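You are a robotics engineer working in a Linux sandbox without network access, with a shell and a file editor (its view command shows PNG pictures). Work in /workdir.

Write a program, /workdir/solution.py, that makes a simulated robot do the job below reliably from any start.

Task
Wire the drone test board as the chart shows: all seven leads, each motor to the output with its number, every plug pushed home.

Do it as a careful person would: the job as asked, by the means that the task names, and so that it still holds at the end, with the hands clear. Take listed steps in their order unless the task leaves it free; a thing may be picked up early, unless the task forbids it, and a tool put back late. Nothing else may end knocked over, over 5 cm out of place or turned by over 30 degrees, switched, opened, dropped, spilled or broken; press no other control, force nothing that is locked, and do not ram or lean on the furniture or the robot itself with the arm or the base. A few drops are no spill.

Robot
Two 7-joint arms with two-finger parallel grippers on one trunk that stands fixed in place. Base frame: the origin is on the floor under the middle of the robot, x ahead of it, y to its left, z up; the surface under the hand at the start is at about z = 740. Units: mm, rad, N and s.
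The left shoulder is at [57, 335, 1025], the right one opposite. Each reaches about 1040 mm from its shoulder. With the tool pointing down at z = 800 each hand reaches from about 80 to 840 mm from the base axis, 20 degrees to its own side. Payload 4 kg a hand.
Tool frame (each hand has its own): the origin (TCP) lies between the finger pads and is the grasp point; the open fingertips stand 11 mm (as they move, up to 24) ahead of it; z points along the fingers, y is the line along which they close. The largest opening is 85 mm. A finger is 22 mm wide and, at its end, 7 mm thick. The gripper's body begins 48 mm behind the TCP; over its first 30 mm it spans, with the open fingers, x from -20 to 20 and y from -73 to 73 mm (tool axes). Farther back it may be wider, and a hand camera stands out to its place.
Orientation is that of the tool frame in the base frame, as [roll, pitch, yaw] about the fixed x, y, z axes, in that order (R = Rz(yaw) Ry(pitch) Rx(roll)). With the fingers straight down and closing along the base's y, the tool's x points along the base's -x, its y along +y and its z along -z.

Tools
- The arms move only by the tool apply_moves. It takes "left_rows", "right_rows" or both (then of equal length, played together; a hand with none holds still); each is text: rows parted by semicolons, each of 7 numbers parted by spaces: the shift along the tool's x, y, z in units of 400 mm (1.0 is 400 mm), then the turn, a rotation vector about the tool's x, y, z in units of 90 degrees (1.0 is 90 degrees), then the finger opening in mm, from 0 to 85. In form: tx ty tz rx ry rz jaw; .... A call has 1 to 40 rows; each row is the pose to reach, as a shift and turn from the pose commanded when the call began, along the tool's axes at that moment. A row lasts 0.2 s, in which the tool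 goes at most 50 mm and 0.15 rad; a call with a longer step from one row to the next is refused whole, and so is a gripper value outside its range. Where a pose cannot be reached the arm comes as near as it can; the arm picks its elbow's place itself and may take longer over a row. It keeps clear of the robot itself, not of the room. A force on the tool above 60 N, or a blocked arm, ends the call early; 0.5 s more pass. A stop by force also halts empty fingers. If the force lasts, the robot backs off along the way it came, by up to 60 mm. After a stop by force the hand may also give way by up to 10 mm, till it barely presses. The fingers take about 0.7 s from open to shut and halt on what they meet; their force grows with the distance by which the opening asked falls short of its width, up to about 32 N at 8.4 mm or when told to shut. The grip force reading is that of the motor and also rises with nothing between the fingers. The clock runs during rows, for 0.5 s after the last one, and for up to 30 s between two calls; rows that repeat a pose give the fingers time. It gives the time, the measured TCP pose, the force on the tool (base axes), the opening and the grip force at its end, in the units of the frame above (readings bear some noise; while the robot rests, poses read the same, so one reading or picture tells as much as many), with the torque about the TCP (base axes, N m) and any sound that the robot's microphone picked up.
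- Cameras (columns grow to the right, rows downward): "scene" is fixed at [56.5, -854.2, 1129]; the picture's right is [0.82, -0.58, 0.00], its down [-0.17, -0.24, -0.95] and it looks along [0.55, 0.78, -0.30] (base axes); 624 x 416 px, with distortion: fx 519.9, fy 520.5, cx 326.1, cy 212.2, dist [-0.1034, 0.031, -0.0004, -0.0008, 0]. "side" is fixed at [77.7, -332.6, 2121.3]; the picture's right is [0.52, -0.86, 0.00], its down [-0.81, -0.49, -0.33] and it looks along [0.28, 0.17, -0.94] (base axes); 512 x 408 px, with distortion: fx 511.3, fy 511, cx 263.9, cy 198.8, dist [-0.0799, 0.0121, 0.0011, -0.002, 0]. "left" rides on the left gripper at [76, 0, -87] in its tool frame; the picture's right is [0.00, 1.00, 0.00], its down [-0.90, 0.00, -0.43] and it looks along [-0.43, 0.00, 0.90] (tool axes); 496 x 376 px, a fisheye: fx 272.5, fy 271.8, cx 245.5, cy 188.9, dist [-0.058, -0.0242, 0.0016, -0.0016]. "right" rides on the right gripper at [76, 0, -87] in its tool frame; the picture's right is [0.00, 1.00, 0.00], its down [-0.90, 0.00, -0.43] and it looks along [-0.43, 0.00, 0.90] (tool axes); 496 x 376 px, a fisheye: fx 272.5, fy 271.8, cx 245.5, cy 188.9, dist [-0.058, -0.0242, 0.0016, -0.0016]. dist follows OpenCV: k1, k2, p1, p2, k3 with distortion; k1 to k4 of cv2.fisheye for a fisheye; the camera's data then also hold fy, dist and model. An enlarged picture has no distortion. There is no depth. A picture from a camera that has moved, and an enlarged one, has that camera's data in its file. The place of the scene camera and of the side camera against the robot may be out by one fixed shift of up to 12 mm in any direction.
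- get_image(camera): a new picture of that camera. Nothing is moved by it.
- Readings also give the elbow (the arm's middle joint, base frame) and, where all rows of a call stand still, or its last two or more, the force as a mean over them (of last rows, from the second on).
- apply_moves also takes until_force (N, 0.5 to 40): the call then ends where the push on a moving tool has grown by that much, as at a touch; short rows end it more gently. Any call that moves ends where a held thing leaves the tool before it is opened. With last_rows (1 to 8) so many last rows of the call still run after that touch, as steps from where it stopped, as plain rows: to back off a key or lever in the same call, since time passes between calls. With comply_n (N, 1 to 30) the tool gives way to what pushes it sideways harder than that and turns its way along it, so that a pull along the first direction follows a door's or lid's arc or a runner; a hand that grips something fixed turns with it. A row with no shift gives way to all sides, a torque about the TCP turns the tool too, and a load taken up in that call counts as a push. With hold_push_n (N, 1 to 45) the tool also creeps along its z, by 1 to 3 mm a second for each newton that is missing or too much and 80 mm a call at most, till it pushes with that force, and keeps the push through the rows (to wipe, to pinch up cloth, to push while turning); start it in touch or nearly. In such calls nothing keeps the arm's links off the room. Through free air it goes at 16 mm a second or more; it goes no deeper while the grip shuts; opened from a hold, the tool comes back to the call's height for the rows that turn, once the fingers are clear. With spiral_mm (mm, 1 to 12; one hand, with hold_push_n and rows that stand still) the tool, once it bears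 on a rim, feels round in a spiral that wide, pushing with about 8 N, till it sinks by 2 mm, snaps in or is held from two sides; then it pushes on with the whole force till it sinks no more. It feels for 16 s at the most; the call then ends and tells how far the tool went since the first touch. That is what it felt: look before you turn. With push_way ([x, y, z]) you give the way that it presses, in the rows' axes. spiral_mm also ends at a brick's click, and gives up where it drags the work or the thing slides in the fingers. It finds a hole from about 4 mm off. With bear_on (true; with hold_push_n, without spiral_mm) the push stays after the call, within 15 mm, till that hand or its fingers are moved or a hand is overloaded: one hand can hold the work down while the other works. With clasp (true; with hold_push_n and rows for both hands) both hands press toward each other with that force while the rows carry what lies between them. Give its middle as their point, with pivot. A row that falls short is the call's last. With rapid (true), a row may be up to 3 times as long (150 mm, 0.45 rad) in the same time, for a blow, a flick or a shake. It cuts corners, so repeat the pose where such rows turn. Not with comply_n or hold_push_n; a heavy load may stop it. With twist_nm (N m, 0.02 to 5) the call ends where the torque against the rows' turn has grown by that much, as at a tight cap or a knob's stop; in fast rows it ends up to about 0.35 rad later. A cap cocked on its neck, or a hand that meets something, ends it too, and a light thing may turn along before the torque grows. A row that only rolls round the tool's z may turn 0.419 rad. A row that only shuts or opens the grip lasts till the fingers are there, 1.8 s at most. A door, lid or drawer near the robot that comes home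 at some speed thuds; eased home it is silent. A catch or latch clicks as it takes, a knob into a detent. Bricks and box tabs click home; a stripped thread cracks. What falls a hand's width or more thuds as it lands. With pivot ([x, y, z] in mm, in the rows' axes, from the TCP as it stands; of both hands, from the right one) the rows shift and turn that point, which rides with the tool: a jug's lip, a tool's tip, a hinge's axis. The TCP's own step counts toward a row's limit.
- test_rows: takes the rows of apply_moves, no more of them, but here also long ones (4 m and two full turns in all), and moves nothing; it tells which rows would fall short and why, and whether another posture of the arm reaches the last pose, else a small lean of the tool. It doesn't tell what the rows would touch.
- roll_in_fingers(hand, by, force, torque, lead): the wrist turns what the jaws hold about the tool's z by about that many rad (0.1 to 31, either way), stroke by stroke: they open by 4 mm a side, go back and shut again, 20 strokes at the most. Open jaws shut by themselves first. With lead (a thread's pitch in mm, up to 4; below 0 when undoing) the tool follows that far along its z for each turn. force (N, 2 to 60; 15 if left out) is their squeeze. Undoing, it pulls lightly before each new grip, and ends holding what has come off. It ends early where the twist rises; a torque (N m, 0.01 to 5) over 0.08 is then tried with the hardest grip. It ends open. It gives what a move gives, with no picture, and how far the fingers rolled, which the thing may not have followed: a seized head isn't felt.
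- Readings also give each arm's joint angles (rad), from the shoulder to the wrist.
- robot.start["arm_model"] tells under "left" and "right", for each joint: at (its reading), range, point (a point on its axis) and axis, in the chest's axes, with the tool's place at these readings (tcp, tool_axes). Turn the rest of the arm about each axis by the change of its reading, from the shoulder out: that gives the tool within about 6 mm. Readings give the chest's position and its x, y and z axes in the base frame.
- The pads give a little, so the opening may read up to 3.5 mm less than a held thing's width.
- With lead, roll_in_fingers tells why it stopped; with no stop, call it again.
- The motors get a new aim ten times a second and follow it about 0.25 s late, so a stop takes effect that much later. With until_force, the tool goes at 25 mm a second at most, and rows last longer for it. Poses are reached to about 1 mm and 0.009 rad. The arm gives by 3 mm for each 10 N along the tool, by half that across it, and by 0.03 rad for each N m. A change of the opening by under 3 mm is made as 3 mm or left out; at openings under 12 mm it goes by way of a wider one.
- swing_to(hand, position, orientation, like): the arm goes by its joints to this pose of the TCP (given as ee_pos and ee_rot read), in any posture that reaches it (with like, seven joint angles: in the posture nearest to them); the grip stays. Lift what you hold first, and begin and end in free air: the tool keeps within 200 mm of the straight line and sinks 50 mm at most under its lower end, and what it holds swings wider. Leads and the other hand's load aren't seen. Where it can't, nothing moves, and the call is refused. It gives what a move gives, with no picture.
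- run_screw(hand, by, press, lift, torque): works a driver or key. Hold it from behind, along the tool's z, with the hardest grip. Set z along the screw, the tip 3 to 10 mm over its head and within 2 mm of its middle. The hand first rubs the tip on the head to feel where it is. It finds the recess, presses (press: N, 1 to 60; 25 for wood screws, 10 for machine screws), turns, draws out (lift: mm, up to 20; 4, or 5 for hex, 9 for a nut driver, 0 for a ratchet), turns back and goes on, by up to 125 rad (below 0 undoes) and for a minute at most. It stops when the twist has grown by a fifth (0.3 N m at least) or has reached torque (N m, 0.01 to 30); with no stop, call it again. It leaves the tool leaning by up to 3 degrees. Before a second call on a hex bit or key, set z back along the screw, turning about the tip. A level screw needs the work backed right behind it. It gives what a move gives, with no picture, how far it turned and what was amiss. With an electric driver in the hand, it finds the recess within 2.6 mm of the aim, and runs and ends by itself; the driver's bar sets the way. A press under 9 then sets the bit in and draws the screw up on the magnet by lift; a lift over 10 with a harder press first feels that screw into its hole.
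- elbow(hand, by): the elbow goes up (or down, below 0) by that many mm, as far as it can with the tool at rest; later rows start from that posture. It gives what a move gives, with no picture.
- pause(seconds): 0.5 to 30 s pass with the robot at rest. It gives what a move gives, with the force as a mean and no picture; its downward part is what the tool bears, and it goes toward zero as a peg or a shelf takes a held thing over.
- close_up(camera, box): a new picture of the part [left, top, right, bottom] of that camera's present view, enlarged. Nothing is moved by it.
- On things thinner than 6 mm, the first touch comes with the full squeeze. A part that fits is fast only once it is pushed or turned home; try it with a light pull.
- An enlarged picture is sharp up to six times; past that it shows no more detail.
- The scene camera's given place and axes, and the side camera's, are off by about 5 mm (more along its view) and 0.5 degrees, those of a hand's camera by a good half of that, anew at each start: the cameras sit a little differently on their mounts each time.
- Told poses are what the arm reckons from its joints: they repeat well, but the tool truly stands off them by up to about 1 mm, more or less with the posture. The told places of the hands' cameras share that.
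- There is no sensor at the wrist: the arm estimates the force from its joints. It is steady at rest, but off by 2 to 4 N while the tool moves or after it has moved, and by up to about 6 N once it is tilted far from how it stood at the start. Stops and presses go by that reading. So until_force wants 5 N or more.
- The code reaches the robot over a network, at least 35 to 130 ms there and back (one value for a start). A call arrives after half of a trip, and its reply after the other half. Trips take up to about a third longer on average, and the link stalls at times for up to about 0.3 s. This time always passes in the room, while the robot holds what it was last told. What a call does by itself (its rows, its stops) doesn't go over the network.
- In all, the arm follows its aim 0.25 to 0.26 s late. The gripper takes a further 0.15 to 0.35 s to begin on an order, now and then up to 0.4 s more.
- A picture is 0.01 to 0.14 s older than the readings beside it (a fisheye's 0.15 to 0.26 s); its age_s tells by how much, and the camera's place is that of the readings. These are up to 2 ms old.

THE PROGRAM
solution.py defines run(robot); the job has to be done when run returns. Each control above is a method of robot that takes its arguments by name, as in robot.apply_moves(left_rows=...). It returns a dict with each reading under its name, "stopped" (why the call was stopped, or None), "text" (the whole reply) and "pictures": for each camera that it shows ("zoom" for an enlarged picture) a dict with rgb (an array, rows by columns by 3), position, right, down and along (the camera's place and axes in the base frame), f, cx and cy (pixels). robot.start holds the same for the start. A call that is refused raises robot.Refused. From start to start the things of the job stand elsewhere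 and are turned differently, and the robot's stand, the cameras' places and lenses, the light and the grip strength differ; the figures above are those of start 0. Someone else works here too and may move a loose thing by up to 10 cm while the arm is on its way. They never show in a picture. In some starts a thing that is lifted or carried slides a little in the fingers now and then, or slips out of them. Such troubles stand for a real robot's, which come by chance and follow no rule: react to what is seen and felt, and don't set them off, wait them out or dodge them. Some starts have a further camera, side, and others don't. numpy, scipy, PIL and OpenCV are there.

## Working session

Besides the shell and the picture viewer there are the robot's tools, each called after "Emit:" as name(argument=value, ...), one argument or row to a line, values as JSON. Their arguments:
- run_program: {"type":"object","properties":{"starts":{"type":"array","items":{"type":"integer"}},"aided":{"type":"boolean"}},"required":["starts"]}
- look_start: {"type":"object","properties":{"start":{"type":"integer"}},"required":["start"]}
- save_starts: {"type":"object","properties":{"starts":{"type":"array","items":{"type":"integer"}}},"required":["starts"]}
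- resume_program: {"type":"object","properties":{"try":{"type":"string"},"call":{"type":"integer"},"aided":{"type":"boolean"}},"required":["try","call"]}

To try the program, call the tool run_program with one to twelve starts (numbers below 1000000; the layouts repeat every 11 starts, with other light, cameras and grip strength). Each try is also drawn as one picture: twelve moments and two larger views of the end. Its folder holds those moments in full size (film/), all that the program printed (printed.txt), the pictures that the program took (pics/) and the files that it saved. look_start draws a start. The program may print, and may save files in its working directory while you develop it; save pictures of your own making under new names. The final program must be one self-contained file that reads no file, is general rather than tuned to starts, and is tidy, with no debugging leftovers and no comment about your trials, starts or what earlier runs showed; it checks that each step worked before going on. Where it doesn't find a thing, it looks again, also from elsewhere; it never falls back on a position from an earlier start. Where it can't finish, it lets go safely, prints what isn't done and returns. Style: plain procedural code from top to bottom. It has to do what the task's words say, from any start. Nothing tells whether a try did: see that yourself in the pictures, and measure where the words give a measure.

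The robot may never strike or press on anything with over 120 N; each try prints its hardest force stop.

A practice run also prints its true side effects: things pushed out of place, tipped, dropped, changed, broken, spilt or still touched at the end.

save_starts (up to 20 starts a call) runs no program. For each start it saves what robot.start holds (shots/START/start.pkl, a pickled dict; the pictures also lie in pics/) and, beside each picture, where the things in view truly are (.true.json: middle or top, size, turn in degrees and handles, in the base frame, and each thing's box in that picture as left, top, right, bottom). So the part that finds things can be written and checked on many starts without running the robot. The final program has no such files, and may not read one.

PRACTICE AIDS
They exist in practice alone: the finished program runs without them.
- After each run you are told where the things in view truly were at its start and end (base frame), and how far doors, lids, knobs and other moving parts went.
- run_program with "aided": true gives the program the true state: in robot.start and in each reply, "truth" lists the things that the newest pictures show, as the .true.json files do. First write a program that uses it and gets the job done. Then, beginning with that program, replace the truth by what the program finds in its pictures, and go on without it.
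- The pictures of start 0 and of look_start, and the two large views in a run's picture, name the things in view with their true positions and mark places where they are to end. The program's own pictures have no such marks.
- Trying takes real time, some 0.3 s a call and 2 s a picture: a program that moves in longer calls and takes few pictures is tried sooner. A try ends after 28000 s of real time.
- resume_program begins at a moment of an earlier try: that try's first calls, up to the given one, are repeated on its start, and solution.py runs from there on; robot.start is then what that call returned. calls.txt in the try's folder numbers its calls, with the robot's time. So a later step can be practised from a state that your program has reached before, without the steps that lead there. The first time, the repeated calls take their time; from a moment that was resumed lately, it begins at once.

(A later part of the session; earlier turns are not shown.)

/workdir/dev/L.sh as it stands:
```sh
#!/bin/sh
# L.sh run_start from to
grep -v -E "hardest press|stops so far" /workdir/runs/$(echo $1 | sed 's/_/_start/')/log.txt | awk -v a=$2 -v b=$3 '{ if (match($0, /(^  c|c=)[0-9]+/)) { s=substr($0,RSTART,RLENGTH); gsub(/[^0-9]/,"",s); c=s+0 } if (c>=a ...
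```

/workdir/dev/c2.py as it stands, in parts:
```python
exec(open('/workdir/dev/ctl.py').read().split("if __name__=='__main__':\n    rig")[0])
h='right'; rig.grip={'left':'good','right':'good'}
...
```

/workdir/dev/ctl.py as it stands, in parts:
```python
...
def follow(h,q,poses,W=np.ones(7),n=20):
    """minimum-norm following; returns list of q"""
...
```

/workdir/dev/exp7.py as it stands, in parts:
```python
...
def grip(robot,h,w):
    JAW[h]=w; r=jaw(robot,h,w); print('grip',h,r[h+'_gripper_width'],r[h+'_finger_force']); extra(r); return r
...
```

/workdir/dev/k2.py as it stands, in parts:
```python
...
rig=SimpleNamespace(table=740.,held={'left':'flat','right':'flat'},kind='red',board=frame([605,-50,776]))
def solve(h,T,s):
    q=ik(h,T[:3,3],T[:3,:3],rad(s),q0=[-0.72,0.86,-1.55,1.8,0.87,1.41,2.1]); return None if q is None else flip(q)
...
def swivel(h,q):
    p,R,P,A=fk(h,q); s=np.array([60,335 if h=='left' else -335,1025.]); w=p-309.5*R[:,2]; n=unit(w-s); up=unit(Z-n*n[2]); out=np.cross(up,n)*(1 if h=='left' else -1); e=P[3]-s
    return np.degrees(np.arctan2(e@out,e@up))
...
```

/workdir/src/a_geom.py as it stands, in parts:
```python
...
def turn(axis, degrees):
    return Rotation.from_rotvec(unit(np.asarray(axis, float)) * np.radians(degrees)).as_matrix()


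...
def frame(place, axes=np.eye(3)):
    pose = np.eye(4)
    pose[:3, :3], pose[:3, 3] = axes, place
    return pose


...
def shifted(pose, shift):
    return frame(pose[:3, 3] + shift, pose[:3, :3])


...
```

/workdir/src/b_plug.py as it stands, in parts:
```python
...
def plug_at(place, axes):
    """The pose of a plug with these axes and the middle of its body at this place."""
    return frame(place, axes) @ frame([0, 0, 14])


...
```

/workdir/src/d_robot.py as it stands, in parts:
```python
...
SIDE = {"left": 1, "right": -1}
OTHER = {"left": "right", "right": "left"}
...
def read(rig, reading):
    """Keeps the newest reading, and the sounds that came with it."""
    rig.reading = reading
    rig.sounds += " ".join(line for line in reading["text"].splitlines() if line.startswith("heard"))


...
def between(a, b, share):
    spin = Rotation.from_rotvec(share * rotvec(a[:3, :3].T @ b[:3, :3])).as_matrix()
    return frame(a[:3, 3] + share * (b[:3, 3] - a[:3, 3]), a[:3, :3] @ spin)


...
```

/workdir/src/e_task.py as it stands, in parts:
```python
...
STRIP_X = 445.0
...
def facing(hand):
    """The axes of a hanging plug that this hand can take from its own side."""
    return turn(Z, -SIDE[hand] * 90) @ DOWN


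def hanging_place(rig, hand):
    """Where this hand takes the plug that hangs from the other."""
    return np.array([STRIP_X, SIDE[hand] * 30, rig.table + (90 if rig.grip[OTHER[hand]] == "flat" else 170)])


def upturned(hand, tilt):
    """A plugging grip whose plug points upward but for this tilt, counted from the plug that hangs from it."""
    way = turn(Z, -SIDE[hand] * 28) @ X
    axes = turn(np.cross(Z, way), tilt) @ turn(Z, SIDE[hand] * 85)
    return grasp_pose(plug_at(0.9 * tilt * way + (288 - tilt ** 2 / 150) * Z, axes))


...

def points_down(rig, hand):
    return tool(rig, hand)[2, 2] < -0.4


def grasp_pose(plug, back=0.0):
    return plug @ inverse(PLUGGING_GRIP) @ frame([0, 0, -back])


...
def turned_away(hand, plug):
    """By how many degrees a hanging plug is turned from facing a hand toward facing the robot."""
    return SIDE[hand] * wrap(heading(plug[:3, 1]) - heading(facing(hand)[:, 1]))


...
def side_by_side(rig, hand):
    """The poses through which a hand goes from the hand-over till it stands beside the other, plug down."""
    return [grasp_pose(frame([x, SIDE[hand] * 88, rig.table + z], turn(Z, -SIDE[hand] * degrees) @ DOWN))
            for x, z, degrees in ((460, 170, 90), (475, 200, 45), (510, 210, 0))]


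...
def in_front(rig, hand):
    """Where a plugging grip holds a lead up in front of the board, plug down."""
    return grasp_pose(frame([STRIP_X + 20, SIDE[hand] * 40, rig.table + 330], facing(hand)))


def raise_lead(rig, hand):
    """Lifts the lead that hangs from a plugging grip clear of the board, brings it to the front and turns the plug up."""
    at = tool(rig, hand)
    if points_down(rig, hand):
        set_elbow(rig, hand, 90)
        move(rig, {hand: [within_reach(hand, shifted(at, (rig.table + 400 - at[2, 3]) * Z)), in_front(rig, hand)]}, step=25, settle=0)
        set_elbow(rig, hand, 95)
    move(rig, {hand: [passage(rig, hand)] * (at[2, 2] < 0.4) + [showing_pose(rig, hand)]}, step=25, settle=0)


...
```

```bash
cd /workdir; cat dev/k2.py | head -80; dev/L.sh 021_6 0 400 220 | head -150
```

```text
exec(open('/workdir/dev/kin.py').read().split("if __name__")[0]); kunit=None
for f in 'a_geom b_plug c_board d_robot e_task'.split(): exec(open('/workdir/src/%s.py'%f).read())
np.set_printoptions(precision=1,suppress=True,linewidth=200)
print(np.array(AM['left']['range']).T)
rig=SimpleNamespace(table=740.,held={'left':'flat','right':'flat'},kind='red',board=frame([605,-50,776]))
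def solve(h,T,s):
    q=ik(h,T[:3,3],T[:3,:3],rad(s),q0=[-0.72,0.86,-1.55,1.8,0.87,1.41,2.1]); return None if q is None else flip(q)
def show(name,h,T):
    print('%-10s %s'%(name,h[0]),' | '.join('%d %s'%(s,(lambda q:'--' if q is None else np.array2string(q[[0,1,2,3,4,5,6]]))(solve(h,T,s))) for s in (45,65,85)))
def swivel(h,q):
    p,R,P,A=fk(h,q); s=np.array([60,335 if h=='left' else -335,1025.]); w=p-309.5*R[:,2]; n=unit(w-s); up=unit(Z-n*n[2]); out=np.cross(up,n)*(1 if h=='left' else -1); e=P[3]-s
    return np.degrees(np.arctan2(e@out,e@up))
if __name__=='__main__':
  print('like swivel',swivel('left',ELBOW_OUT),swivel('right',ELBOW_OUT))
  for h in HANDS:
    rig.held[h]='flat'; show('rest',h,rest_pose(h)); show('showflat',h,showing_pose(rig,h))
    e=plug_at(hanging_place(rig,h),facing(h))
    show('watch',h,grasp_pose(e,85)); show('second',h,grasp_pose(spun(e,SIDE[h]*28),72)); show('grasp',h,grasp_pose(e)); show('grasp-30',h,grasp_pose(spun(e,-SIDE[h]*30)))
    rig.held[h]=PLUGGING_GRIP; show('show2',h,showing_pose(rig,h))
    for x,z,d in ((460,170,90),(475,200,45),(510,210,0)): show('sbs%d'%d,h,grasp_pose(frame([x,SIDE[h]*88,740+z],turn(Z,-SIDE[h]*d)@DOWN)))
    for n in (('OUT 1','MOTOR 3','USB','MOTOR 2') if h=='left' else ('OUT 3','MOTOR 1','LAN','MOTOR 4')): show(n,h,over(rig,h,socket_pose(rig.board,n),0))
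    show('wait',h,over(rig,h,shifted(socket_pose(rig.board,'LAN' if h=='left' else 'USB'),[-25,SIDE[h]*170,0]),60))
 c3 t=12.1 swing 'left', 'position': [450, 280, 950]} l [450. 279.8 949.6] q=[1.8 -2.2 -1.5 -1.1] sw=68 w=85.2
 c4 t=23.4 swing 'right', 'position': [450, -280, 950]} r [449.9 -279.5 949.9] q=[1.8 -2.2 -1.5 -1.1] sw=68 w=85.2
 c5 t=25.6 r [519.5 -120.2 1009.5] q=[1.3 -2.2 -1.7 -1.1] sw=67 w=85.2
 c7 t=29.3 r [608.4 -38.4 910.5] q=[0.9 -1.9 -1.7 0.2] sw=78 w=85.2
t=29.3 c=8 sight share=0.78
 c9 t=33.8 r [612.1 -48.6 910.1] q=[1. -2. -1.6 -1.4] sw=68 w=85.2
t=33.8 c=10 sight share=0.83
 c11 t=36.9 r [540.8 -45. 893.8] q=[1.8 -1.5 -1.3 -1.9] sw=54 w=85.2
t=36.9 c=12 sight share=0.82
 c13 t=39.9 r [505.2 -310.2 964.9] q=[1.6 -2.2 -1.6 -0.9] sw=70 w=85.2
 c14 t=43.3 l [607.7 -53.2 909.4] q=[0.6 -1.8 -1.8 0.2] sw=82 w=85.2
t=43.3 c=15 sight share=0.83
 c16 t=47.7 l [613.3 -41.5 908.7] q=[0.7 -1.9 -1.7 -1.4] sw=76 w=85.2
t=47.7 c=17 sight share=0.93
 c18 t=50.8 l [542. -44.9 893.4] q=[1.6 -1.5 -1.4 -1.8] sw=60 w=85.2
t=50.8 c=19 sight share=0.95
 c20 t=54.2 l [506.2 310.4 964.6] q=[1.6 -2.1 -1.7 -1. ] sw=77 w=85.2
t=54.2 c=20 board board=[605.7 -49.9 776.1 0. 0. 0. ] left=[0.7 2.1 3.8 -0. -0.3 -0.2] right=[-2.2 1.7 2.6 -0.1 -0.2 0.2]
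 c21 t=55.7 l [505.1 310. 964.7] q=[1.6 -2.1 -1.7 -1. ] sw=77 w=85.2 | r [505.2 -310.3 965. ] q=[1.6 -2.2 -1.6 -0.9] sw=70 w=85.2
n001 t=55.7 c=22 survey None found=[(0.43, 506.0, 205.0), (0.41, 789.0, 255.0), (0.4, 715.0, 203.0), (0.36, 434.0, 253.0)]
n002 t=55.7 c=23 survey None found=[(0.37, 702.0, -301.0), (0.37, 533.0, -341.0), (0.37, 414.0, -304.0), (0.18, 813.0, -365.0)]
 c24 t=58.6 l [506.3 205.3 965.3] q=[1.5 -2.1 -1.6 -1.1] sw=73 w=35.2 | r [505.8 -309.6 965.2] q=[1.6 -2.2 -1.6 -0.9] sw=70 w=85.2
 c25 t=60.6 l [506.1 204.7 845.1] q=[1.7 -1.9 -1.5 -1.2] sw=74 w=35.2
n003 t=60.6 c=26 lying red at [507.7 203.7 744.6] axis [-0.95 -0.3 0.06] yaw 18 TRUE [0.3 1.1 1.5] tilt 90/86 merits=[0.95 0.95 0.95 0.32 0.47 0.54] edge=False band=-0.95
 c27 t=63.1 l [507.8 203.6 781.1] q=[1.8 -1.8 -1.3 -1.6] sw=71 w=32.0
 c28 t=65.0 {'until_force': 8} l [507.7 204.1 765.7] q=[1.8 -1.8 -1.3 -1.6] sw=71 w=32.0
 c29 t=66.2 l [507.7 204.1 765.7] q=[1.8 -1.8 -1.3 -1.6] sw=71 w=20.8
 c30 t=69.2 l [573.5 224.3 1089.8] q=[1. -2.2 -1.9 -1.1] sw=65 w=20.8
 c31 t=73.1 l [450.1 389.3 1090.6] q=[1.5 -2.3 -1.8 0.9] sw=69 w=21.2
 c32 t=77.1 l [443.4 70.4 1085.1] q=[1.3 -2.4 -1.7 0.4] sw=56 w=21.2 | r [444. -111.8 963.9] q=[1.9 -2. -1.4 0.2] sw=102 w=85.2
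 c33 t=83.9 pause {'seconds': 6.0} 
n004 t=83.9 c=36 hanging red at [444.8 -6. 816.8] axis [0. 0. -1.] yaw 90 swing=0.0 score=0.65
 c37 t=87.2 elbow 'right', 'by': 60.49346167719015} r [444. -111.1 964.3] q=[1.9 -2.1 -1.2 0.3] sw=88 w=85.2
 c38 t=89.4 r [406.5 -101.8 964.2] q=[2.2 -2. -0.8 -0.5] sw=62 w=85.2
n005 t=89.4 c=39 wide None merit=0.25 place=[445.06 -25.31 833.35]
n006 t=89.4 c=40 second red at [445.4 -23.4 830.1] axis [0. -0.02 -1. ] yaw 89 TRUE [0.6 1.4 -0.9] tilt 1/1 share=0.81 band=1.77
t=89.4 c=40 pose away=0.77 ahead=-1.14 aside=0.08
 c41 t=92.7 elbow 'right', 'by': -109.25225119239762} r [406.5 -101.6 964.2] q=[2.2 -1.8 -1.2 -0.6] sw=87 w=85.2
 c42 t=94.9 r [445. -58.8 893.1] q=[1.9 -1.8 -1.2 0. ] sw=96 w=60.4
n007 t=94.9 c=43 closer red at [445.5 -23.6 830.3] axis [0. -0.02 -1. ] yaw 89 TRUE [0.4 1.5 -0.7] tilt 1/1 share=0.85
 c44 t=96.9 r [445.3 -30. 846.6] q=[1.9 -1.7 -1.2 -0. ] sw=95 w=60.4
 c45 t=98.5 r [445.4 -30.1 846.7] q=[1.9 -1.7 -1.2 -0. ] sw=95 w=20.8
n008 t=98.5 c=46 held red at [447. -24.3 831. ] axis [0.02 -0.02 -1. ] yaw 90 TRUE [-0.4 2. -0. ] tilt 1/2 share=0.87 moved=[-0.1 0.3 -1.4 0.6 -0. 0.1] grip=[0.1 0.3 -1.3 0.6 -0.1 0.1]
 c47 t=104.1 l [450.2 133.6 966.8] q=[1.6 -2.3 -1.4 0.3] sw=57 w=20.8 | r [460.5 31.2 1180.2] q=[2.1 1.1 -0.5 0.5] sw=120 w=21.2
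 c48 t=105.5 l [450.4 134. 965.1] q=[1.6 -2.3 -1.4 0.3] sw=57 w=59.6
 c49 t=107.0 l [448.9 185.5 1005.1] q=[1.6 -2.4 -1.5 0.5] sw=57 w=59.6
 c50 t=109.4 l [445.7 110.9 1044.3] q=[1.7 -2.5 -1.2 0.5] sw=74 w=85.2 | r [460.2 30.4 1180.4] q=[2.1 1.2 -0.6 0.3] sw=110 w=20.8
 c51 t=116.0 pause {'seconds': 6.0} 
n009 t=116.0 c=54 hanging red at [426.9 11.1 896.7] axis [0. 0. -1.] yaw -90 swing=32.61 score=0.37
 c55 t=126.9 pause {'seconds': 8.0} 
n010 t=126.9 c=58 hanging red at [431.8 11.1 896.7] axis [0. 0. -1.] yaw -90 swing=0.0 score=0.63
 c59 t=130.2 elbow 'left', 'by': -53.007125167261705} l [445.6 110.9 1044.2] q=[1.7 -2.3 -1.3 0.3] sw=88 w=85.2
 c60 t=132.4 l [406.5 102.2 1044.8] q=[2. -2.2 -1. -0.3] sw=66 w=85.2
n011 t=132.4 c=61 wide None merit=0.16 place=[433.08 30.57 912.75]
n012 t=132.4 c=62 second red at [432.7 31.7 914. ] axis [-0.12 -0.15 -0.98] yaw -103 TRUE [1.5 -0.8 0.9] tilt 11/11 share=0.86 band=1.53
t=132.4 c=62 pose away=-13.33 ahead=10.13 aside=5.05
 c63 t=136.1 elbow 'left', 'by': -77.25198926326638} l [406.5 102. 1044.8] q=[2. -2.2 -1. -0.3] sw=67 w=85.2
 c64 t=137.7 l [427.5 89. 1007.3] q=[1.9 -2.2 -1.1 0.1] sw=86 w=60.4
 c65 t=139.7 l [448.2 76.1 968.2] q=[1.7 -2.3 -1.3 0.6] sw=97 w=60.4
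n013 t=139.7 c=66 closer red at [432.6 31.4 914. ] axis [-0.12 -0.16 -0.98] yaw -103 TRUE [-0.1 -0.3 1.1] tilt 12/11 share=0.85
 c67 t=141.8 l [435.6 40.2 929.4] q=[1.8 -2.2 -1.2 0.5] sw=96 w=60.4
 c68 t=143.7 l [435.8 40.2 929.4] q=[1.8 -2.2 -1.2 0.5] sw=96 w=20.8
n014 t=143.7 c=69 held red at [432.6 30.5 913.9] axis [-0.12 -0.16 -0.98] yaw -103 TRUE [1.7 -0.8 0.7] tilt 11/11 share=0.9 moved=[0.1 0.6 0.7 -0.2 0.1 -0. ] grip=[0.7 0.6 1.5 -0.2 0.1 -0. ]
 c70 t=145.3 l [448. 68. 954.8] q=[1.8 -2.2 -1.2 0.4] sw=92 w=20.8 | r [459.2 30.8 1160.7] q=[2.1 1.3 -0.8 0.2] sw=103 w=20.8
 c71 t=146.8 elbow 'right', 'by': 94.18807183367737} r [459.3 30.7 1160.7] q=[2.1 1.3 -1. 0.1] sw=85 w=20.8
 c72 t=152.7 l [460.1 94.9 940.4] q=[1.8 -2.1 -1.1 0.3] sw=87 w=20.8 | r [460.2 -94.6 940.7] q=[1.9 -0.7 0.9 -1.3] sw=4 w=21.2
 c73 t=156.7 l [502.7 87.9 980. ] q=[1.9 -1.9 -1.1 -1.7] sw=37 w=21.2 | r [503. -88.4 979.7] q=[2. -0.7 0.6 -3. ] sw=-44 w=21.2
n015 t=156.7 c=74 held red at [508.9 88. 962.7] axis [-0. 0. -1.] yaw -0 TRUE [0.9 -0. 0.7] tilt 0/0 share=0.93 moved=[0.2 0. -0. 0. 0.1 0. ] grip=[0.9 0.6 1.5 -0.2 0.2 0. ]
n016 t=156.7 c=75 held red at [509.4 -87.7 963.9] axis [-0. -0.01 -1. ] yaw 0 TRUE [0.4 -1.3 -0.1] tilt 0/0 share=0.97 moved=[-0.1 0. 0.2 0.1 0. 0. ] grip=[0. 0.3 -1.1 0.7 -0.1 0.1]
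 c76 t=159.7 l [653.9 -107.1 862.3] q=[1.1 -1.7 -1.2 -1.5] sw=48 w=21.2 | r [627.1 -278.9 875. ] q=[2. -1.4 0.5 -2. ] sw=-31 w=21.2
 c77 t=161.6 elbow 'left', 'by': -93.03950718470857} l [653.8 -106.7 861.9] q=[1.1 -1.2 -1.5 -1.5] sw=80 w=21.2
 c78 t=163.4 l [653.3 -106.4 829.5] q=[1.2 -1.2 -1.5 -1.5] sw=79 w=20.8
n017 t=163.4 c=79 held red at [659.7 -106.2 812.3] axis [0. -0. -1.] yaw -0 TRUE [0.7 -0.8 0.3] tilt 0/0 share=0.85 moved=[0.1 0. -0. 0. 0. 0. ] grip=[1. 0.6 1.4 -0.2 0.3 0.1]
n018 t=163.4 c=79 socket OUT 1 share=0.85 off=[0.27 0.28 0.02]
 c80 t=165.7 l [653.7 -106. 818.4] q=[1.2 -1.2 -1.5 -1.5] sw=79 w=20.8
t=165.7 c=80 above tip=[-0.48 0.27 1.15]
 c81 t=166.7 l [653.5 -106.5 816. ] q=[1.2 -1.2 -1.4 -1.5] sw=79 w=20.8
t=166.7 c=81 push tip=[-0.43 -0.38 -1.21] force=[-4. 4. 9.3] tilt=[-0.15 -0.29 0.08]
 c82 t=180.8 {'hold_push_n': 12, 'spiral_mm': 4} l [648. -103.9 812.1] q=[1.3 -1.1 -1.4 -1.7] sw=74 w=20.8
 >> the left tool went since the first touch: [-5.3, 2.6, -3.7]
 >> stopped in row 3 (left hand): it sank and bears again, or is held from two sides; the commanded pose is now the measured one
t=180.8 c=82 spiral tip=[-0.44 0.13 -3.88] force=[1.6 1.1 -0.2]
 c83 t=181.8 l [648.6 -104.8 812.3] q=[1.3 -1.1 -1.4 -1.7] sw=74 w=20.8
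t=181.8 c=83 push tip=[-0.51 0.07 -3.9 ] force=[-0.8 3.1 5.9] tilt=[3. 7.8 0.1]
 c84 t=182.8 l [649.4 -105.2 812.6] q=[1.3 -1.1 -1.4 -1.7] sw=74 w=20.8
t=182.8 c=84 push tip=[-0.32 0.13 -3.77] force=[-2.2 3.4 11.9] tilt=[1.84 6.84 -0.03]
 c85 t=183.9 l [649.8 -105.7 812.6] q=[1.3 -1.1 -1.4 -1.7] sw=74 w=20.8
t=183.9 c=85 push tip=[-0.38 0.18 -3.88] force=[-5. 4. 16.6] tilt=[1.19 5.97 -0.03]
 c86 t=184.9 l [650.4 -105.7 811.8] q=[1.2 -1.2 -1.4 -1.6] sw=74 w=20.8
t=184.9 c=86 push tip=[-0.38 0.37 -4.82] force=[-6.2 4.3 20.6] tilt=[0.42 5.33 -0.08]
 c87 t=185.9 l [650.7 -105.6 811.4] q=[1.2 -1.2 -1.4 -1.6] sw=75 w=20.8
t=185.9 c=87 push tip=[-0.45 0.46 -5.3 ] force=[-2.9 4. 24.1] tilt=[0.16 4.47 -0.1 ]
 c88 t=186.9 l [651.7 -105.5 807.1] q=[1.2 -1.2 -1.4 -1.6] sw=75 w=20.8
 >> heard: snap
t=186.9 c=88 push tip=[-0.22 0.36 -9.77] force=[-0.5 1.3 25.4] tilt=[0.16 3.95 -0.05]
 c89 t=188.1 l [651.7 -105.6 807.1] q=[1.2 -1.2 -1.4 -1.6] sw=75 w=20.8
t=188.1 c=89 eased tip=[-0.3 0.38 -9.78] force=[0.6 1.2 0.5] grip=44.0
 c90 t=189.3 l [651.6 -105.7 807. ] q=[1.2 -1.2 -1.4 -1.6] sw=75 w=34.8
 c91 t=191.1 l [576.6 -104.6 963.2] q=[1.3 -1.4 -1.6 -1.6] sw=75 w=34.8
 c92 t=194.1 l [505.4 310.7 964.4] q=[1.6 -2. -1.7 -1. ] sw=81 w=34.8
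t=194.1 c=92 seated OUT 1 
 c93 t=195.7 r [653.5 -178.9 859.5] q=[1.8 -1.3 0.5 -2.3] sw=-36 w=20.8
 c94 t=198.1 elbow 'right', 'by': -173.25284783454356} r [653.1 -179. 859.9] q=[1.8 -1.7 1.2 -2.3] sw=-81 w=20.8
 c95 t=199.9 r [653.1 -178.2 827. ] q=[1.8 -1.8 1.1 -2.3] sw=-81 w=20.8
n019 t=199.9 c=96 held red at [659.9 -177.5 811.1] axis [0. 0.01 -1. ] yaw -0 TRUE [0.9 -1.5 0. ] tilt 1/0 share=0.88 moved=[-0.1 0.1 0.1 -0.4 -0. 0. ] grip=[-0.1 0.4 -1. 0.2 -0.1 0.2]
n020 t=199.9 c=96 socket MOTOR 1 share=0.98 off=[0.43 1.17 0.14]
 c97 t=201.9 r [653.2 -177.5 815.7] q=[1.8 -1.8 1.1 -2.3] sw=-81 w=20.8
t=201.9 c=97 above tip=[-0.26 -0.14 0.71]
 c98 t=202.9 r [652.8 -177.5 813.1] q=[1.9 -1.8 1.1 -2.3] sw=-81 w=20.8
t=202.9 c=98 push tip=[-0.5 -0.08 -1.87] force=[-2.9 -0.3 8.9] tilt=[-0.1 -0.22 -0.08]
 c99 t=204.1 r [653. -177.4 811.5] q=[1.9 -1.8 1.1 -2.3] sw=-81 w=20.8
t=204.1 c=99 push tip=[-0.22 -0.1 -3.45] force=[-3.9 0. 12.6] tilt=[-0.19 0.01 -0.09]
 c100 t=205.2 r [652.7 -177.4 810.9] q=[1.9 -1.8 1.1 -2.3] sw=-81 w=20.8
t=205.2 c=100 push tip=[-0.25 -0.18 -4. ] force=[-3.2 0.1 17.8] tilt=[-0.05 0.12 0.13]
 c101 t=206.2 r [652.6 -177.5 809.8] q=[1.9 -1.8 1.1 -2.3] sw=-81 w=20.8
t=206.2 c=101 push tip=[-0.24 -0.22 -5.08] force=[-5. -0.3 24. ] tilt=[0.05 0.52 0.19]
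 c102 t=207.2 r [653. -177.5 805.7] q=[1.9 -1.8 1.1 -2.3] sw=-81 w=20.8
 >> heard: snap
t=207.2 c=102 push tip=[-0.11 -0.24 -9.23] force=[-3.6 -0.9 24.4] tilt=[-0. 0.69 -0.02]
 c103 t=208.2 r [653.1 -177.5 805.8] q=[1.9 -1.8 1.1 -2.3] sw=-81 w=20.8
t=208.2 c=103 eased tip=[-0.08 -0.2 -9.15] force=[-0.3 -0.1 0.9] grip=43.7
 c104 t=209.4 r [653. -177.4 806.9] q=[1.9 -1.8 1.1 -2.3] sw=-81 w=34.8
 c105 t=211.3 r [583.2 -177.3 966.2] q=[1.9 -1.4 1.2 -2.4] sw=-82 w=34.8
 c106 t=213.3 r [505. -310.6 965.6] q=[1.7 -1. 1.6 -2.3] sw=-72 w=34.8
t=213.3 c=106 seated MOTOR 1 
 c107 t=226.2 swing 'right', 'position': [450, -280, 950]} r [450.3 -279.6 950.3] q=[1.8 -2.2 -1.5 -1.1] sw=68 w=34.8
 c108 t=227.8 l [505.1 309.4 965. ] q=[1.6 -2. -1.7 -1. ] sw=81 w=85.2 | r [504.5 -310.6 964.9] q=[1.6 -2.2 -1.6 -0.9] sw=71 w=84.8
n021 t=227.8 c=109 survey None found=[(0.47, 516.0, 273.0), (0.41, 799.0, 338.0), (0.21, 650.0, 460.0), (0.21, 662.0, 164.0), (0.2, 664.0, 453.0), (0.19, 355.0, 590.0), (0.17, 354.0, 247.0)]
n022 t=227.8 c=110 survey None found=[(0.23, 661.0, -450.0), (0.23, 652.0, -452.0), (0.2, 597.0, -185.0), (0.17, 675.0, -498.0), (0.17, 353.0, -249.0), (0.17, 697.0, -453.0)]
 c111 t=230.7 l [516.2 273.2 965.2] q=[1.5 -2. -1.7 -1.1] sw=80 w=35.2 | r [505.1 -310.2 965. ] q=[1.6 -2.2 -1.6 -0.9] sw=70 w=84.8
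 c112 t=232.7 l [516.8 273.4 844.8] q=[1.7 -1.9 -1.5 -1.1] sw=80 w=35.2
n023 t=232.7 c=113 lying black at [518. 273.1 745.1] axis [-0.97 -0.22 -0.02] yaw 13 TRUE [-0. 0.1 0. ] tilt 90/89 merits=[0.7 1.17 1.17 0.99 0.99 0.99] edge=False band=-0.01
 c114 t=235.1 l [518.3 272.9 784.5] q=[1.8 -1.8 -1.5 -1.4] sw=79 w=25.2
 c115 t=236.9 {'until_force': 8} l [517.4 273.3 768.6] q=[1.8 -1.8 -1.4 -1.4] sw=78 w=25.2
 c116 t=238.2 l [517.5 273.2 768.9] q=[1.8 -1.8 -1.4 -1.4] sw=78 w=13.2
 c117 t=241.2 l [585.9 287.8 1093.7] q=[1. -2.2 -1.9 -0.9] sw=66 w=12.8
 c118 t=244.8 l [449.4 390.8 1089.5] q=[1.5 -2.3 -1.8 0.9] sw=68 w=13.2
 c119 t=248.8 l [445.4 70. 1085.8] q=[1.3 -2.4 -1.7 0.4] sw=56 w=12.8 | r [444.3 -111.3 964.1] q=[1.9 -2. -1.4 0.2] sw=103 w=84.8
 c120 t=255.4 pause {'seconds': 6.0} 
n024 t=255.4 c=123 hanging black at [447.7 11. 816.8] axis [0. 0. -1.] yaw 90 TRUE [-4. 1.7 1.8] tilt 3/0 swing=0.71 score=0.52
 c124 t=258.9 elbow 'right', 'by': 66.41671077550906} r [444.6 -111.4 964.6] q=[1.9 -2.1 -1.2 0.3] sw=89 w=84.8
 c125 t=261.1 r [406.5 -101. 964.5] q=[2.2 -2. -0.8 -0.5] sw=62 w=84.8
n025 t=261.1 c=126 wide None merit=0.27 place=[447.46 16.22 810.84]
n026 t=261.1 c=127 second black at [447.6 16.1 813.5] axis [0. 0.04 -1. ] yaw 87 TRUE [1.1 1.6 -1.6] tilt 3/2 share=0.8 band=0.0
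t=261.1 c=127 pose away=2.75 ahead=2.5 aside=-0.02
 c128 t=268.1 elbow 'right', 'by': -107.91154900867028} r [406.6 -101.1 964.7] q=[2.2 -1.8 -1.2 -0.7] sw=88 w=84.8
 c129 t=270.3 r [445.3 -23.2 874. ] q=[2. -1.7 -1.1 -0.1] sw=96 w=60.0
n027 t=270.3 c=130 closer black at [447.6 16. 813.7] axis [-0. 0.04 -1. ] yaw 90 TRUE [1. 1.6 -1.3] tilt 3/2 share=0.8
 c131 t=272.2 r [447.7 8.5 829.9] q=[1.9 -1.6 -1.1 -0. ] sw=95 w=60.0
 c132 t=274.0 r [447.7 8.4 830.1] q=[1.9 -1.6 -1.1 -0. ] sw=95 w=12.8
```

```bash
cd /workdir; python3 - <<'E'
import re
s=open('src/e_task.py').read()
old=s[s.index('def upturned('):s.index('def points_down(')]
new='''def upturned(hand, tilt, bearing, roll):
    """A plugging grip whose plug points upward but for a tilt toward a bearing, counted from the plug that hangs from it."""
    way = turn(Z, -SIDE[hand] * bearing) @ X
    axes = turn(np.cross(Z, way), tilt) @ turn(Z, SIDE[hand] * roll)
    return grasp_pose(plug_at(0.9 * tilt * way + (288 - tilt ** 2 / 150) * Z, axes))


def passage(rig, hand):
    """The pose through which a hand turns its plug up or down without straightening its wrist."""
    return shifted(upturned(hand, 85, 15, 100), [STRIP_X, -SIDE[hand] * 30, rig.table + 90])


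def showing_pose(rig, hand, twist=0.0):
    """Where a hand holds its plug so that the lead's other plug hangs in front of the board, twisted so far."""
    place = frame(hanging_place(rig, OTHER[hand]), turn(Z, -SIDE[hand] * twist))
    return place @ (frame([0, SIDE[hand] * 100, 255], facing(hand)) if rig.grip[hand] == "flat" else upturned(hand, 25, 28, 90))


'''
s=s.replace(old,new)
s=s.replace("[passage(rig, hand)] * (at[2, 2] < 0.4) +","[passage(rig, hand)] * int(at[2, 2] < 0.4) +")
open('src/e_task.py','w').write(s)
E
cat > dev/c3.py <<'E'
exec(open('/workdir/dev/ctl.py').read().split("if __name__=='__main__':\n    rig")[0])
h='right'; rig.grip={'left':'good','right':'good'}
def ez(q): return fk(h,q)[2][3][2]
def rep(name,q,poses):
    Q=follow(h,q.copy(),poses,n=10)
    print('%-28s q6 %.2f..%.2f q4max %.2f q5 %.1f..%.1f q7 %.1f..%.1f ez>=%d  sw: %s'%(name,min(-Q[:,5]),max(-Q[:,5]),Q[:,3].max(),Q[:,4].min(),Q[:,4].max(),Q[:,6].min(),Q[:,6].max(),min(ez(q) for q in Q),' '.join('%.0f'%swivel(h,q) for q in Q[::10]))); return Q[-1]
def reset(q,s):
    p,R,_,_=fk(h,q); T=frame(p,R)
    # walk along the self-motion
    for _ in range(400):
        d=s-swivel(h,q)
        if abs(d)<1: break
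        p,R,P,A=fk(h,q); J=np.vstack([np.cross(A,p-P).T,300*A.T]); n=np.linalg.svd(J)[2][-1]
        if (swivel(h,q+0.01*n)-swivel(h,q))*d<0: n=-n
        q=follow(h,q+0.02*n,[T],n=1)[-1]
    return q
if __name__=='__main__':
  ps=passage(rig,h); top=showing_pose(rig,h)
  for yaw,ah,asd,dx,dy in ((0,0,0,0,0),(-30,0,0,0,30),(45,0,0,0,0),(0,20,0,20,0),(0,-10,0,-20,0),(0,0,20,0,30),(0,0,-20,0,-30)):
    g=grasp_pose(plug_at([445+dx,-24+dy,830],turn(Y,-ah)@turn(X,asd)@turn(Z,-yaw)@facing(h)))
    q=solve(h,g,95)
    q=rep('up %s'%((yaw,ah,asd),),q,[shifted(between(g,ps,.5),20*X),ps,top])
    rep('   down',q,[shifted(top,-20*Z),ps,*side_by_side(rig,h)])
  g=grasp_pose(plug_at([445,-24,830],facing(h))); q=rep('up',solve(h,g,95),[shifted(between(g,ps,.5),20*X),ps,top])
  for tw in (-45,-25,25,45,70):
    q2=rep('twist %d'%tw,q,[showing_pose(rig,h,tw)]); rep('   back down',q2,[shifted(top,-20*Z),ps,*side_by_side(rig,h)])
  for s in (80,90,95,105):
    rep('in_front %d'%s,solve(h,in_front(rig,h),s),[ps,top])
  rep('top->front',q,[ps,in_front(rig,h)])
  for s in (80,95,105):
    g=side_by_side(rig,h)[0]; rep('sbs0 up %d'%s,solve(h,g,s),[shifted(between(g,ps,.5),20*X),ps,top])
E
python3 dev/c3.py
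```

```text
[[-3.1 -2.2 -3.1  0.  -3.1 -2.  -3.1]
 [ 3.1  2.2  3.1  2.5  3.1  2.   3.1]]
up (0, 0, 0)                 q6 1.14..1.38 q4max 2.43 q5 -1.7..1.2 q7 -0.0..0.3 ez>=1054  sw: 95 82 74 77
   down                      q6 1.06..1.38 q4max 2.43 q5 -2.0..1.2 q7 -1.7..0.3 ez>=1037  sw: 77 77 76 96 71 50
up (-30, 0, 0)               q6 1.04..1.37 q4max 2.43 q5 -2.0..1.2 q7 0.3..0.8 ez>=1019  sw: 95 84 79 83
   down                      q6 1.09..1.44 q4max 2.43 q5 -1.9..1.2 q7 -1.8..0.4 ez>=1001  sw: 83 84 82 104 82 61
up (45, 0, 0)                q6 1.17..1.57 q4max 2.43 q5 -1.2..1.1 q7 -1.3..0.1 ez>=1069  sw: 95 74 60 60
   down                      q6 0.53..1.47 q4max 2.43 q5 -2.2..1.2 q7 -1.5..0.4 ez>=1117  sw: 60 60 61 75 38 22
up (0, 20, 0)                q6 1.16..1.37 q4max 2.43 q5 -1.3..1.2 q7 -0.2..0.3 ez>=1044  sw: 95 84 75 79
   down                      q6 1.12..1.38 q4max 2.43 q5 -2.0..1.2 q7 -1.7..0.4 ez>=1026  sw: 79 79 78 98 74 53
up (0, -10, 0)               q6 1.11..1.38 q4max 2.43 q5 -1.9..1.2 q7 0.0..0.3 ez>=1055  sw: 95 81 72 75
   down                      q6 1.01..1.38 q4max 2.43 q5 -2.0..1.2 q7 -1.7..0.3 ez>=1046  sw: 75 75 74 94 68 46
up (0, 0, 20)                q6 0.73..1.39 q4max 2.43 q5 -1.7..1.1 q7 -0.0..0.2 ez>=1005  sw: 95 82 70 72
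   down                      q6 0.91..1.40 q4max 2.43 q5 -2.1..1.2 q7 -1.7..0.3 ez>=1062  sw: 72 72 72 90 61 41
up (0, 0, -20)               q6 1.06..1.54 q4max 2.43 q5 -1.7..1.2 q7 -0.1..0.4 ez>=1009  sw: 95 85 81 85
   down                      q6 1.06..1.49 q4max 2.43 q5 -1.9..1.2 q7 -1.8..0.5 ez>=991  sw: 85 86 83 106 85 63
up                           q6 1.14..1.38 q4max 2.43 q5 -1.7..1.2 q7 -0.0..0.3 ez>=1054  sw: 95 82 74 77
twist -45                    q6 1.19..2.03 q4max 2.31 q5 0.9..1.2 q7 0.2..1.3 ez>=1015  sw: 77 84
   back down                 q6 1.04..2.03 q4max 2.43 q5 -2.0..1.2 q7 -1.7..1.3 ez>=1014  sw: 84 76 75 95 70 48
twist -25                    q6 1.19..1.66 q4max 2.30 q5 0.9..1.2 q7 0.2..0.9 ez>=1028  sw: 77 81
   back down                 q6 1.05..1.66 q4max 2.43 q5 -2.0..1.2 q7 -1.7..0.9 ez>=1028  sw: 81 76 76 95 70 49
twist 25                     q6 1.04..1.19 q4max 2.18 q5 1.2..1.7 q7 -0.6..0.2 ez>=1054  sw: 77 73
   back down                 q6 1.03..1.38 q4max 2.43 q5 -2.0..1.7 q7 -1.7..0.4 ez>=1024  sw: 73 79 78 99 75 54
twist 45                     q6 1.03..1.26 q4max 2.18 q5 1.2..2.0 q7 -1.2..0.2 ez>=1054  sw: 77 70
   back down                 q6 0.99..1.43 q4max 2.43 q5 -1.9..2.0 q7 -1.8..0.4 ez>=1005  sw: 70 83 81 103 81 59
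twist 70                     q6 1.02..1.60 q4max 2.18 q5 1.2..2.2 q7 -1.7..0.2 ez>=1054  sw: 77 69
   back down                 q6 0.92..1.60 q4max 2.43 q5 -1.9..2.2 q7 -1.8..0.5 ez>=980  sw: 69 88 85 108 88 66
in_front 80                  q6 0.73..1.51 q4max 2.43 q5 -2.4..1.1 q7 -0.2..0.4 ez>=1154  sw: 80 56 56
in_front 90                  q6 0.99..1.42 q4max 2.43 q5 -2.2..1.1 q7 0.0..0.3 ez>=1103  sw: 90 66 67
in_front 95                  q6 1.09..1.47 q4max 2.43 q5 -2.2..1.1 q7 0.1..0.3 ez>=1074  sw: 95 71 73
in_front 105                 q6 1.07..1.59 q4max 2.43 q5 -2.1..1.2 q7 0.1..0.4 ez>=1012  sw: 105 80 85
top->front                   q6 1.12..1.45 q4max 2.43 q5 -2.2..1.2 q7 0.1..0.3 ez>=1054  sw: 77 75 93
sbs0 up 80                   q6 0.76..1.45 q4max 2.43 q5 -2.2..1.1 q7 -0.1..0.3 ez>=1130  sw: 80 62 61 61
sbs0 up 95                   q6 1.09..1.38 q4max 2.43 q5 -2.0..1.2 q7 0.1..0.3 ez>=1055  sw: 95 82 74 76
sbs0 up 105                  q6 1.03..1.40 q4max 2.43 q5 -1.9..1.2 q7 0.1..0.4 ez>=998  sw: 105 93 82 87
```

```bash
cd /workdir; for r in 018_start0 018_start1 020_start6 020_start7 020_start9 021_start6 021_start9; do echo $r; grep -E " pose away|seated" runs/$r/log.txt | sed -E 's/t=[0-9.]+ //; s/pose away=//; s/ahead=//; s/aside=//; s/c=[0-9]+ //' | tr '\n' '|' | cut -c1-900; echo; done; grep -n -A14 "def let_hang" dev/src_020/e_task.py;  grep -n -A14 "def showing_pose" dev/src_020/e_task.py
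```

```text
018_start0
seated OUT 1 |seated MOTOR 1 |seated OUT 3 |seated MOTOR 3 |seated hub 12 V |seated computer 12 V |seated OUT 4 |seated MOTOR 4 |seated OUT 2 |seated MOTOR 2 |seated USB |seated CAMERA |seated LAN |seated SCANNER |

018_start1
seated OUT 1 |seated MOTOR 1 |seated OUT 3 |seated MOTOR 3 |seated hub 12 V |seated computer 12 V |seated OUT 4 |seated MOTOR 4 |seated OUT 2 |seated MOTOR 2 |seated USB |seated CAMERA |seated LAN |seated SCANNER |

020_start6
0.56 -1.29 0.17|-28.49 3.72 2.64|seated OUT 1 |-71.68 5.58 -21.21|-48.72 5.0 -20.37|-62.1 4.87 -22.07|-56.1 4.59 -21.17|-62.78 4.9 -21.87|0.22 -0.91 0.26|-25.68 2.88 -2.99|seated OUT 1 |seated MOTOR 1 |-58.83 40.87 -5.26|-56.05 24.83 -3.02|-26.32 24.91 -3.65|-22.51 22.6 -3.95|-19.14 19.53 -3.55|-34.05 0.72 -25.87|-31.18 -0.63 -21.82|seated OUT 3 |0.28 -0.96 0.09|-26.25 3.25 -3.18|seated OUT 3 |seated MOTOR 3 |-0.86 1.9 -0.22|-30.6 3.71 -0.46|seated hub 12 V |seated computer 12 V |0.38 -1.11 -0.0|-26.79 3.91 1.9|seated OUT 4 |seated MOTOR 4 |97.64 29.41 -33.68|108.28 18.15 -26.26|39.59 17.63 -26.42|49.35 11.91 -20.94|-28.77 1.8 16.51|seated OUT 2 |seated MOTOR 2 |-1.2 0.5 -0.07|-29.64 3.66 0.05|0.04 -0.77 0.1|-24.91 1.76 -2.9|seated LAN |seated SCANNER |-44.08 2.04 4.06|-27.16 1.7 2.83|-78.3 -2.43 -8.35|-52.17 -2.01 -7.87|-52.21 -2.46 -8.66|-58.52 14.08 -43.85|-76.93 6.56 -25.29|-25.02 8.

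020_start7
0.77 -1.18 -0.13|-28.27 4.25 2.68|seated OUT 1 |seated MOTOR 1 |0.54 -0.87 -0.12|-0.78 -0.81 0.41|-27.69 3.0 -3.3|seated OUT 3 |seated MOTOR 3 |0.28 2.2 -0.04|-30.66 3.62 -0.13|seated hub 12 V |seated computer 12 V |-8.16 10.55 -2.24|-16.76 -7.56 0.73|seated OUT 4 |seated MOTOR 4 |112.42 -26.58 -5.4|39.53 9.7 0.85|-12.72 -21.69 -6.45|-11.45 -20.61 -5.55|-10.76 -19.63 -5.08|-10.23 -18.69 -4.52|-8.76 -17.67 -4.12|-8.59 -17.47 -3.91|-8.2 -17.05 -3.75|-7.77 -16.68 -3.78|-7.27 -16.22 -3.48|-6.44 -15.98 -3.37|-6.41 -15.79 -3.4|-6.15 -15.85 -3.18|-5.01 -15.44 -3.18|-5.22 -15.23 -3.23|-5.08 -15.32 -3.12|-5.02 -15.12 -3.03|-5.1 -15.14 -3.07|-4.99 -15.25 -3.14|10.45 20.71 32.73|8.86 22.08 28.79|6.6 21.9 28.21|4.44 21.84 27.86|3.34 21.85 27.38|2.37 21.52 26.87|1.92 21.4 26.15|1.18 21.05 25.98|0.98 21.07 25.59|0.15 20.7 25.26|0.3 20.87 25.07|-0.29 20.66 25.15|-0.4 20.84 24.38|-1.21 20.63 24.06|-1.55

020_start9
-1.19 -0.99 0.0|-25.51 3.43 -3.14|seated OUT 1 |seated MOTOR 1 |0.8 -1.05 -0.16|-27.63 4.87 2.31|seated OUT 3 |-151.47 25.26 12.93|-1.26 -0.9 0.34|-24.95 3.28 -3.01|seated OUT 3 |seated MOTOR 3 |72.96 2.01 -1.02|38.63 2.43 0.96|-5.35 -4.91 3.44|seated hub 12 V |0.35 -0.95 0.06|-27.02 3.62 2.56|seated OUT 4 |seated MOTOR 4 |79.53 14.28 -1.29|38.82 14.95 0.78|-16.35 -2.1 2.54|seated USB |seated CAMERA |0.16 -0.62 0.14|-18.01 -8.93 0.27|seated LAN |seated SCANNER |

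021_start6
0.77 -1.14 0.08|-13.33 10.13 5.05|seated OUT 1 |seated MOTOR 1 |2.75 2.5 -0.02|-24.93 20.19 2.16|seated hub 12 V |-1.06 0.76 0.01|-19.5 15.17 2.32|seated USB |seated CAMERA |

021_start9
-1.16 -1.07 0.3|-12.18 12.49 -4.43|

297:def let_hang(rig, hand):
298-    """This hand lets its plug go, low down, while the other hand takes over holding the lead up."""
299-    holder = OTHER[hand]
300-    set_elbow(rig, holder, 95)
301-    goal = showing_pose(rig, holder)
302-    low = frame([STRIP_X + 5, SIDE[hand] * 140, rig.table + 150], facing(hand))
303-    move(rig, {holder: [shifted(between(tool(rig, holder), goal, 0.5), 20 * X), goal],
304-               hand: [shifted(low, [0, SIDE[hand] * 30, 70]), low]})
305-    set_jaw(rig, hand, 60)
306-    rig.grip[hand] = None
307-    move(rig, {hand: [shifted(low, [0, SIDE[hand] * 50, 40])]}, settle=0)
308-
309-
310-def put_down(rig, hand):
311-    """Lays the lead that hangs from this hand out beside the board, trailing it away from the table's edge."""
150:def showing_pose(rig, hand, twist=0.0):
151-    """Where a hand holds its plug so that the lead's other plug hangs in front of the board, twisted so far."""
152-    place = hanging_place(rig, OTHER[hand])
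153-    if rig.grip[hand] == "flat":
154-        return frame(place, turn(Z, twist)) @ frame([0, SIDE[hand] * 100, 255], facing(hand))
155-    way = turn(Z, -SIDE[hand] * 28) @ X
156-    axes = turn(np.cross(Z, way), 85) @ turn(Z, SIDE[hand] * 85 + twist) @ DOWN @ turn(Y, 180)
157-    return grasp_pose(plug_at(place + 78 * way + 240 * Z, axes))
158-
159-
160-def grasp_pose(plug, back=0.0):
161-    return plug @ inverse(PLUGGING_GRIP) @ frame([0, 0, -back])
162-
163-
164-def approach(rig, hand, pose):
```

```bash
cd /workdir; cat > dev/c4.py <<'E'
exec(open('/workdir/dev/c3.py').read().split("if __name__=='__main__':\n  ps")[0])
def hang(away,ahead,aside,z):
    R=turn(Z,SIDE[h]*away)@facing(h)
    P=R@turn(Y,-ahead)@turn(X,aside)
    return plug_at([445,-30,740+z],P)
p=hang(20,25,15,170); print(turned_away(h,p),np.degrees(np.arcsin(-p[2,:2])), np.degrees(np.arccos(-grasp_pose(p)[2,2])))
for z in (90,170):
  for away in (-30,0,25,45):
    print('z',z,'away',away)
    for ahead in (-10,10,25,40):
        r=[]
        for aside in (-40,-25,0,25,40):
            T=grasp_pose(hang(away,ahead,aside,z),30); q=solve(h,T,88)
            r.append('    --     ' if q is None else '%5.2f/%4.2f %s'%(-q[5],q[3],'!' if -q[5]<0.55 or -q[5]>2.0 or q[3]>2.5 else ' '))
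        print('   ahead %3d '%ahead,' '.join(r))
E
python3 dev/c4.py
```

```text
[[-3.1 -2.2 -3.1  0.  -3.1 -2.  -3.1]
 [ 3.1  2.2  3.1  2.5  3.1  2.   3.1]]
26.46066480892597 [25.  13.6] 58.7716703305369
z 90 away -30
   ahead -10   2.02/0.71 !  1.76/1.09    1.39/1.62    1.07/2.07    0.94/2.31  
   ahead  10   2.01/0.63 !  1.69/1.04    1.20/1.57    0.75/2.02    0.53/2.23 !
   ahead  25   2.08/0.50 !  1.71/0.96    1.16/1.50    0.63/1.94    0.33/2.14 !
   ahead  40   2.24/0.25 !  1.78/0.83    1.21/1.40    0.66/1.83    0.34/2.03 !
z 90 away 0
   ahead -10   1.57/1.20    1.42/1.44    1.27/1.85    1.36/2.25    1.60/2.47  
   ahead  10   1.39/1.29    1.15/1.56    0.86/2.01    0.97/2.42    1.38/2.63 !
   ahead  25   1.33/1.29    1.04/1.59    0.59/2.05    0.69/2.46    1.15/2.64 !
   ahead  40   1.36/1.24    1.02/1.55    0.44/2.01 !  0.38/2.40 !  0.82/2.54 !
z 90 away 25
   ahead -10   1.17/1.59    1.16/1.74    1.32/2.00    1.72/2.22    2.03/2.32 !
   ahead  10   0.87/1.76    0.77/1.97    0.98/2.30    1.69/2.55 !  2.20/2.60 !
   ahead  25   0.72/1.81    0.51/2.06 !  0.78/2.45    1.83/2.72 !  2.41/2.71 !
   ahead  40   0.70/1.78    0.34/2.05 !  0.57/2.47    1.69/2.71 !  2.26/2.66 !
z 90 away 45
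   ahead -10   0.91/1.89    1.06/1.96    1.46/2.05    1.93/2.09    2.19/2.09 !
   ahead  10   0.55/2.11 !  0.74/2.26    1.39/2.43    2.09/2.43 !  2.39/2.34 !
   ahead  25   0.30/2.19 !  0.59/2.40    1.56/2.66 !  2.40/2.61 !  2.62/2.44 !
   ahead  40   0.10/2.17 !  0.44/2.42 !  1.64/2.72 !  2.60/2.63 !  2.77/2.42 !
z 170 away -30
   ahead -10   2.14/0.61 !  1.88/0.99    1.50/1.51    1.14/1.97    0.96/2.22  
   ahead  10   2.10/0.59 !  1.78/0.98    1.30/1.51    0.83/1.96    0.57/2.20  
   ahead  25   2.12/0.53 !  1.76/0.94    1.23/1.48    0.70/1.93    0.38/2.16 !
   ahead  40   2.19/0.42 !  1.79/0.88    1.23/1.43    0.67/1.87    0.33/2.10 !
z 170 away 0
   ahead -10   1.67/1.13    1.53/1.35    1.37/1.74    1.39/2.14    1.55/2.37  
   ahead  10   1.46/1.26    1.24/1.51    0.94/1.93    0.94/2.35    1.26/2.58 !
   ahead  25   1.37/1.31    1.09/1.58    0.66/2.02    0.66/2.44    1.14/2.67 !
   ahead  40   1.35/1.30    1.03/1.59    0.47/2.04 !  0.42/2.46 !  0.96/2.65 !
z 170 away 25
   ahead -10   1.27/1.53    1.27/1.65    1.40/1.88    1.75/2.11    2.03/2.24 !
   ahead  10   0.94/1.74    0.86/1.92    1.00/2.21    1.60/2.47    2.09/2.56 !
   ahead  25   0.76/1.82    0.57/2.05    0.74/2.41    1.69/2.70 !  2.37/2.75 !
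   ahead  40   0.68/1.84    0.36/2.10 !  0.59/2.51 !  1.90/2.83 !  2.56/2.81 !
z 170 away 45
   ahead -10   1.00/1.82    1.15/1.86    1.52/1.93    1.98/1.99    2.24/2.01 !
   ahead  10   0.61/2.08    0.78/2.20    1.36/2.33    2.06/2.36 !  2.39/2.31 !
   ahead  25   0.34/2.21 !  0.57/2.39    1.42/2.60 !  2.30/2.59 !  2.61/2.46 !
   ahead  40   0.10/2.24 !  0.48/2.48 !  1.73/2.79 !  2.70/2.72 !  2.85/2.51 !
```

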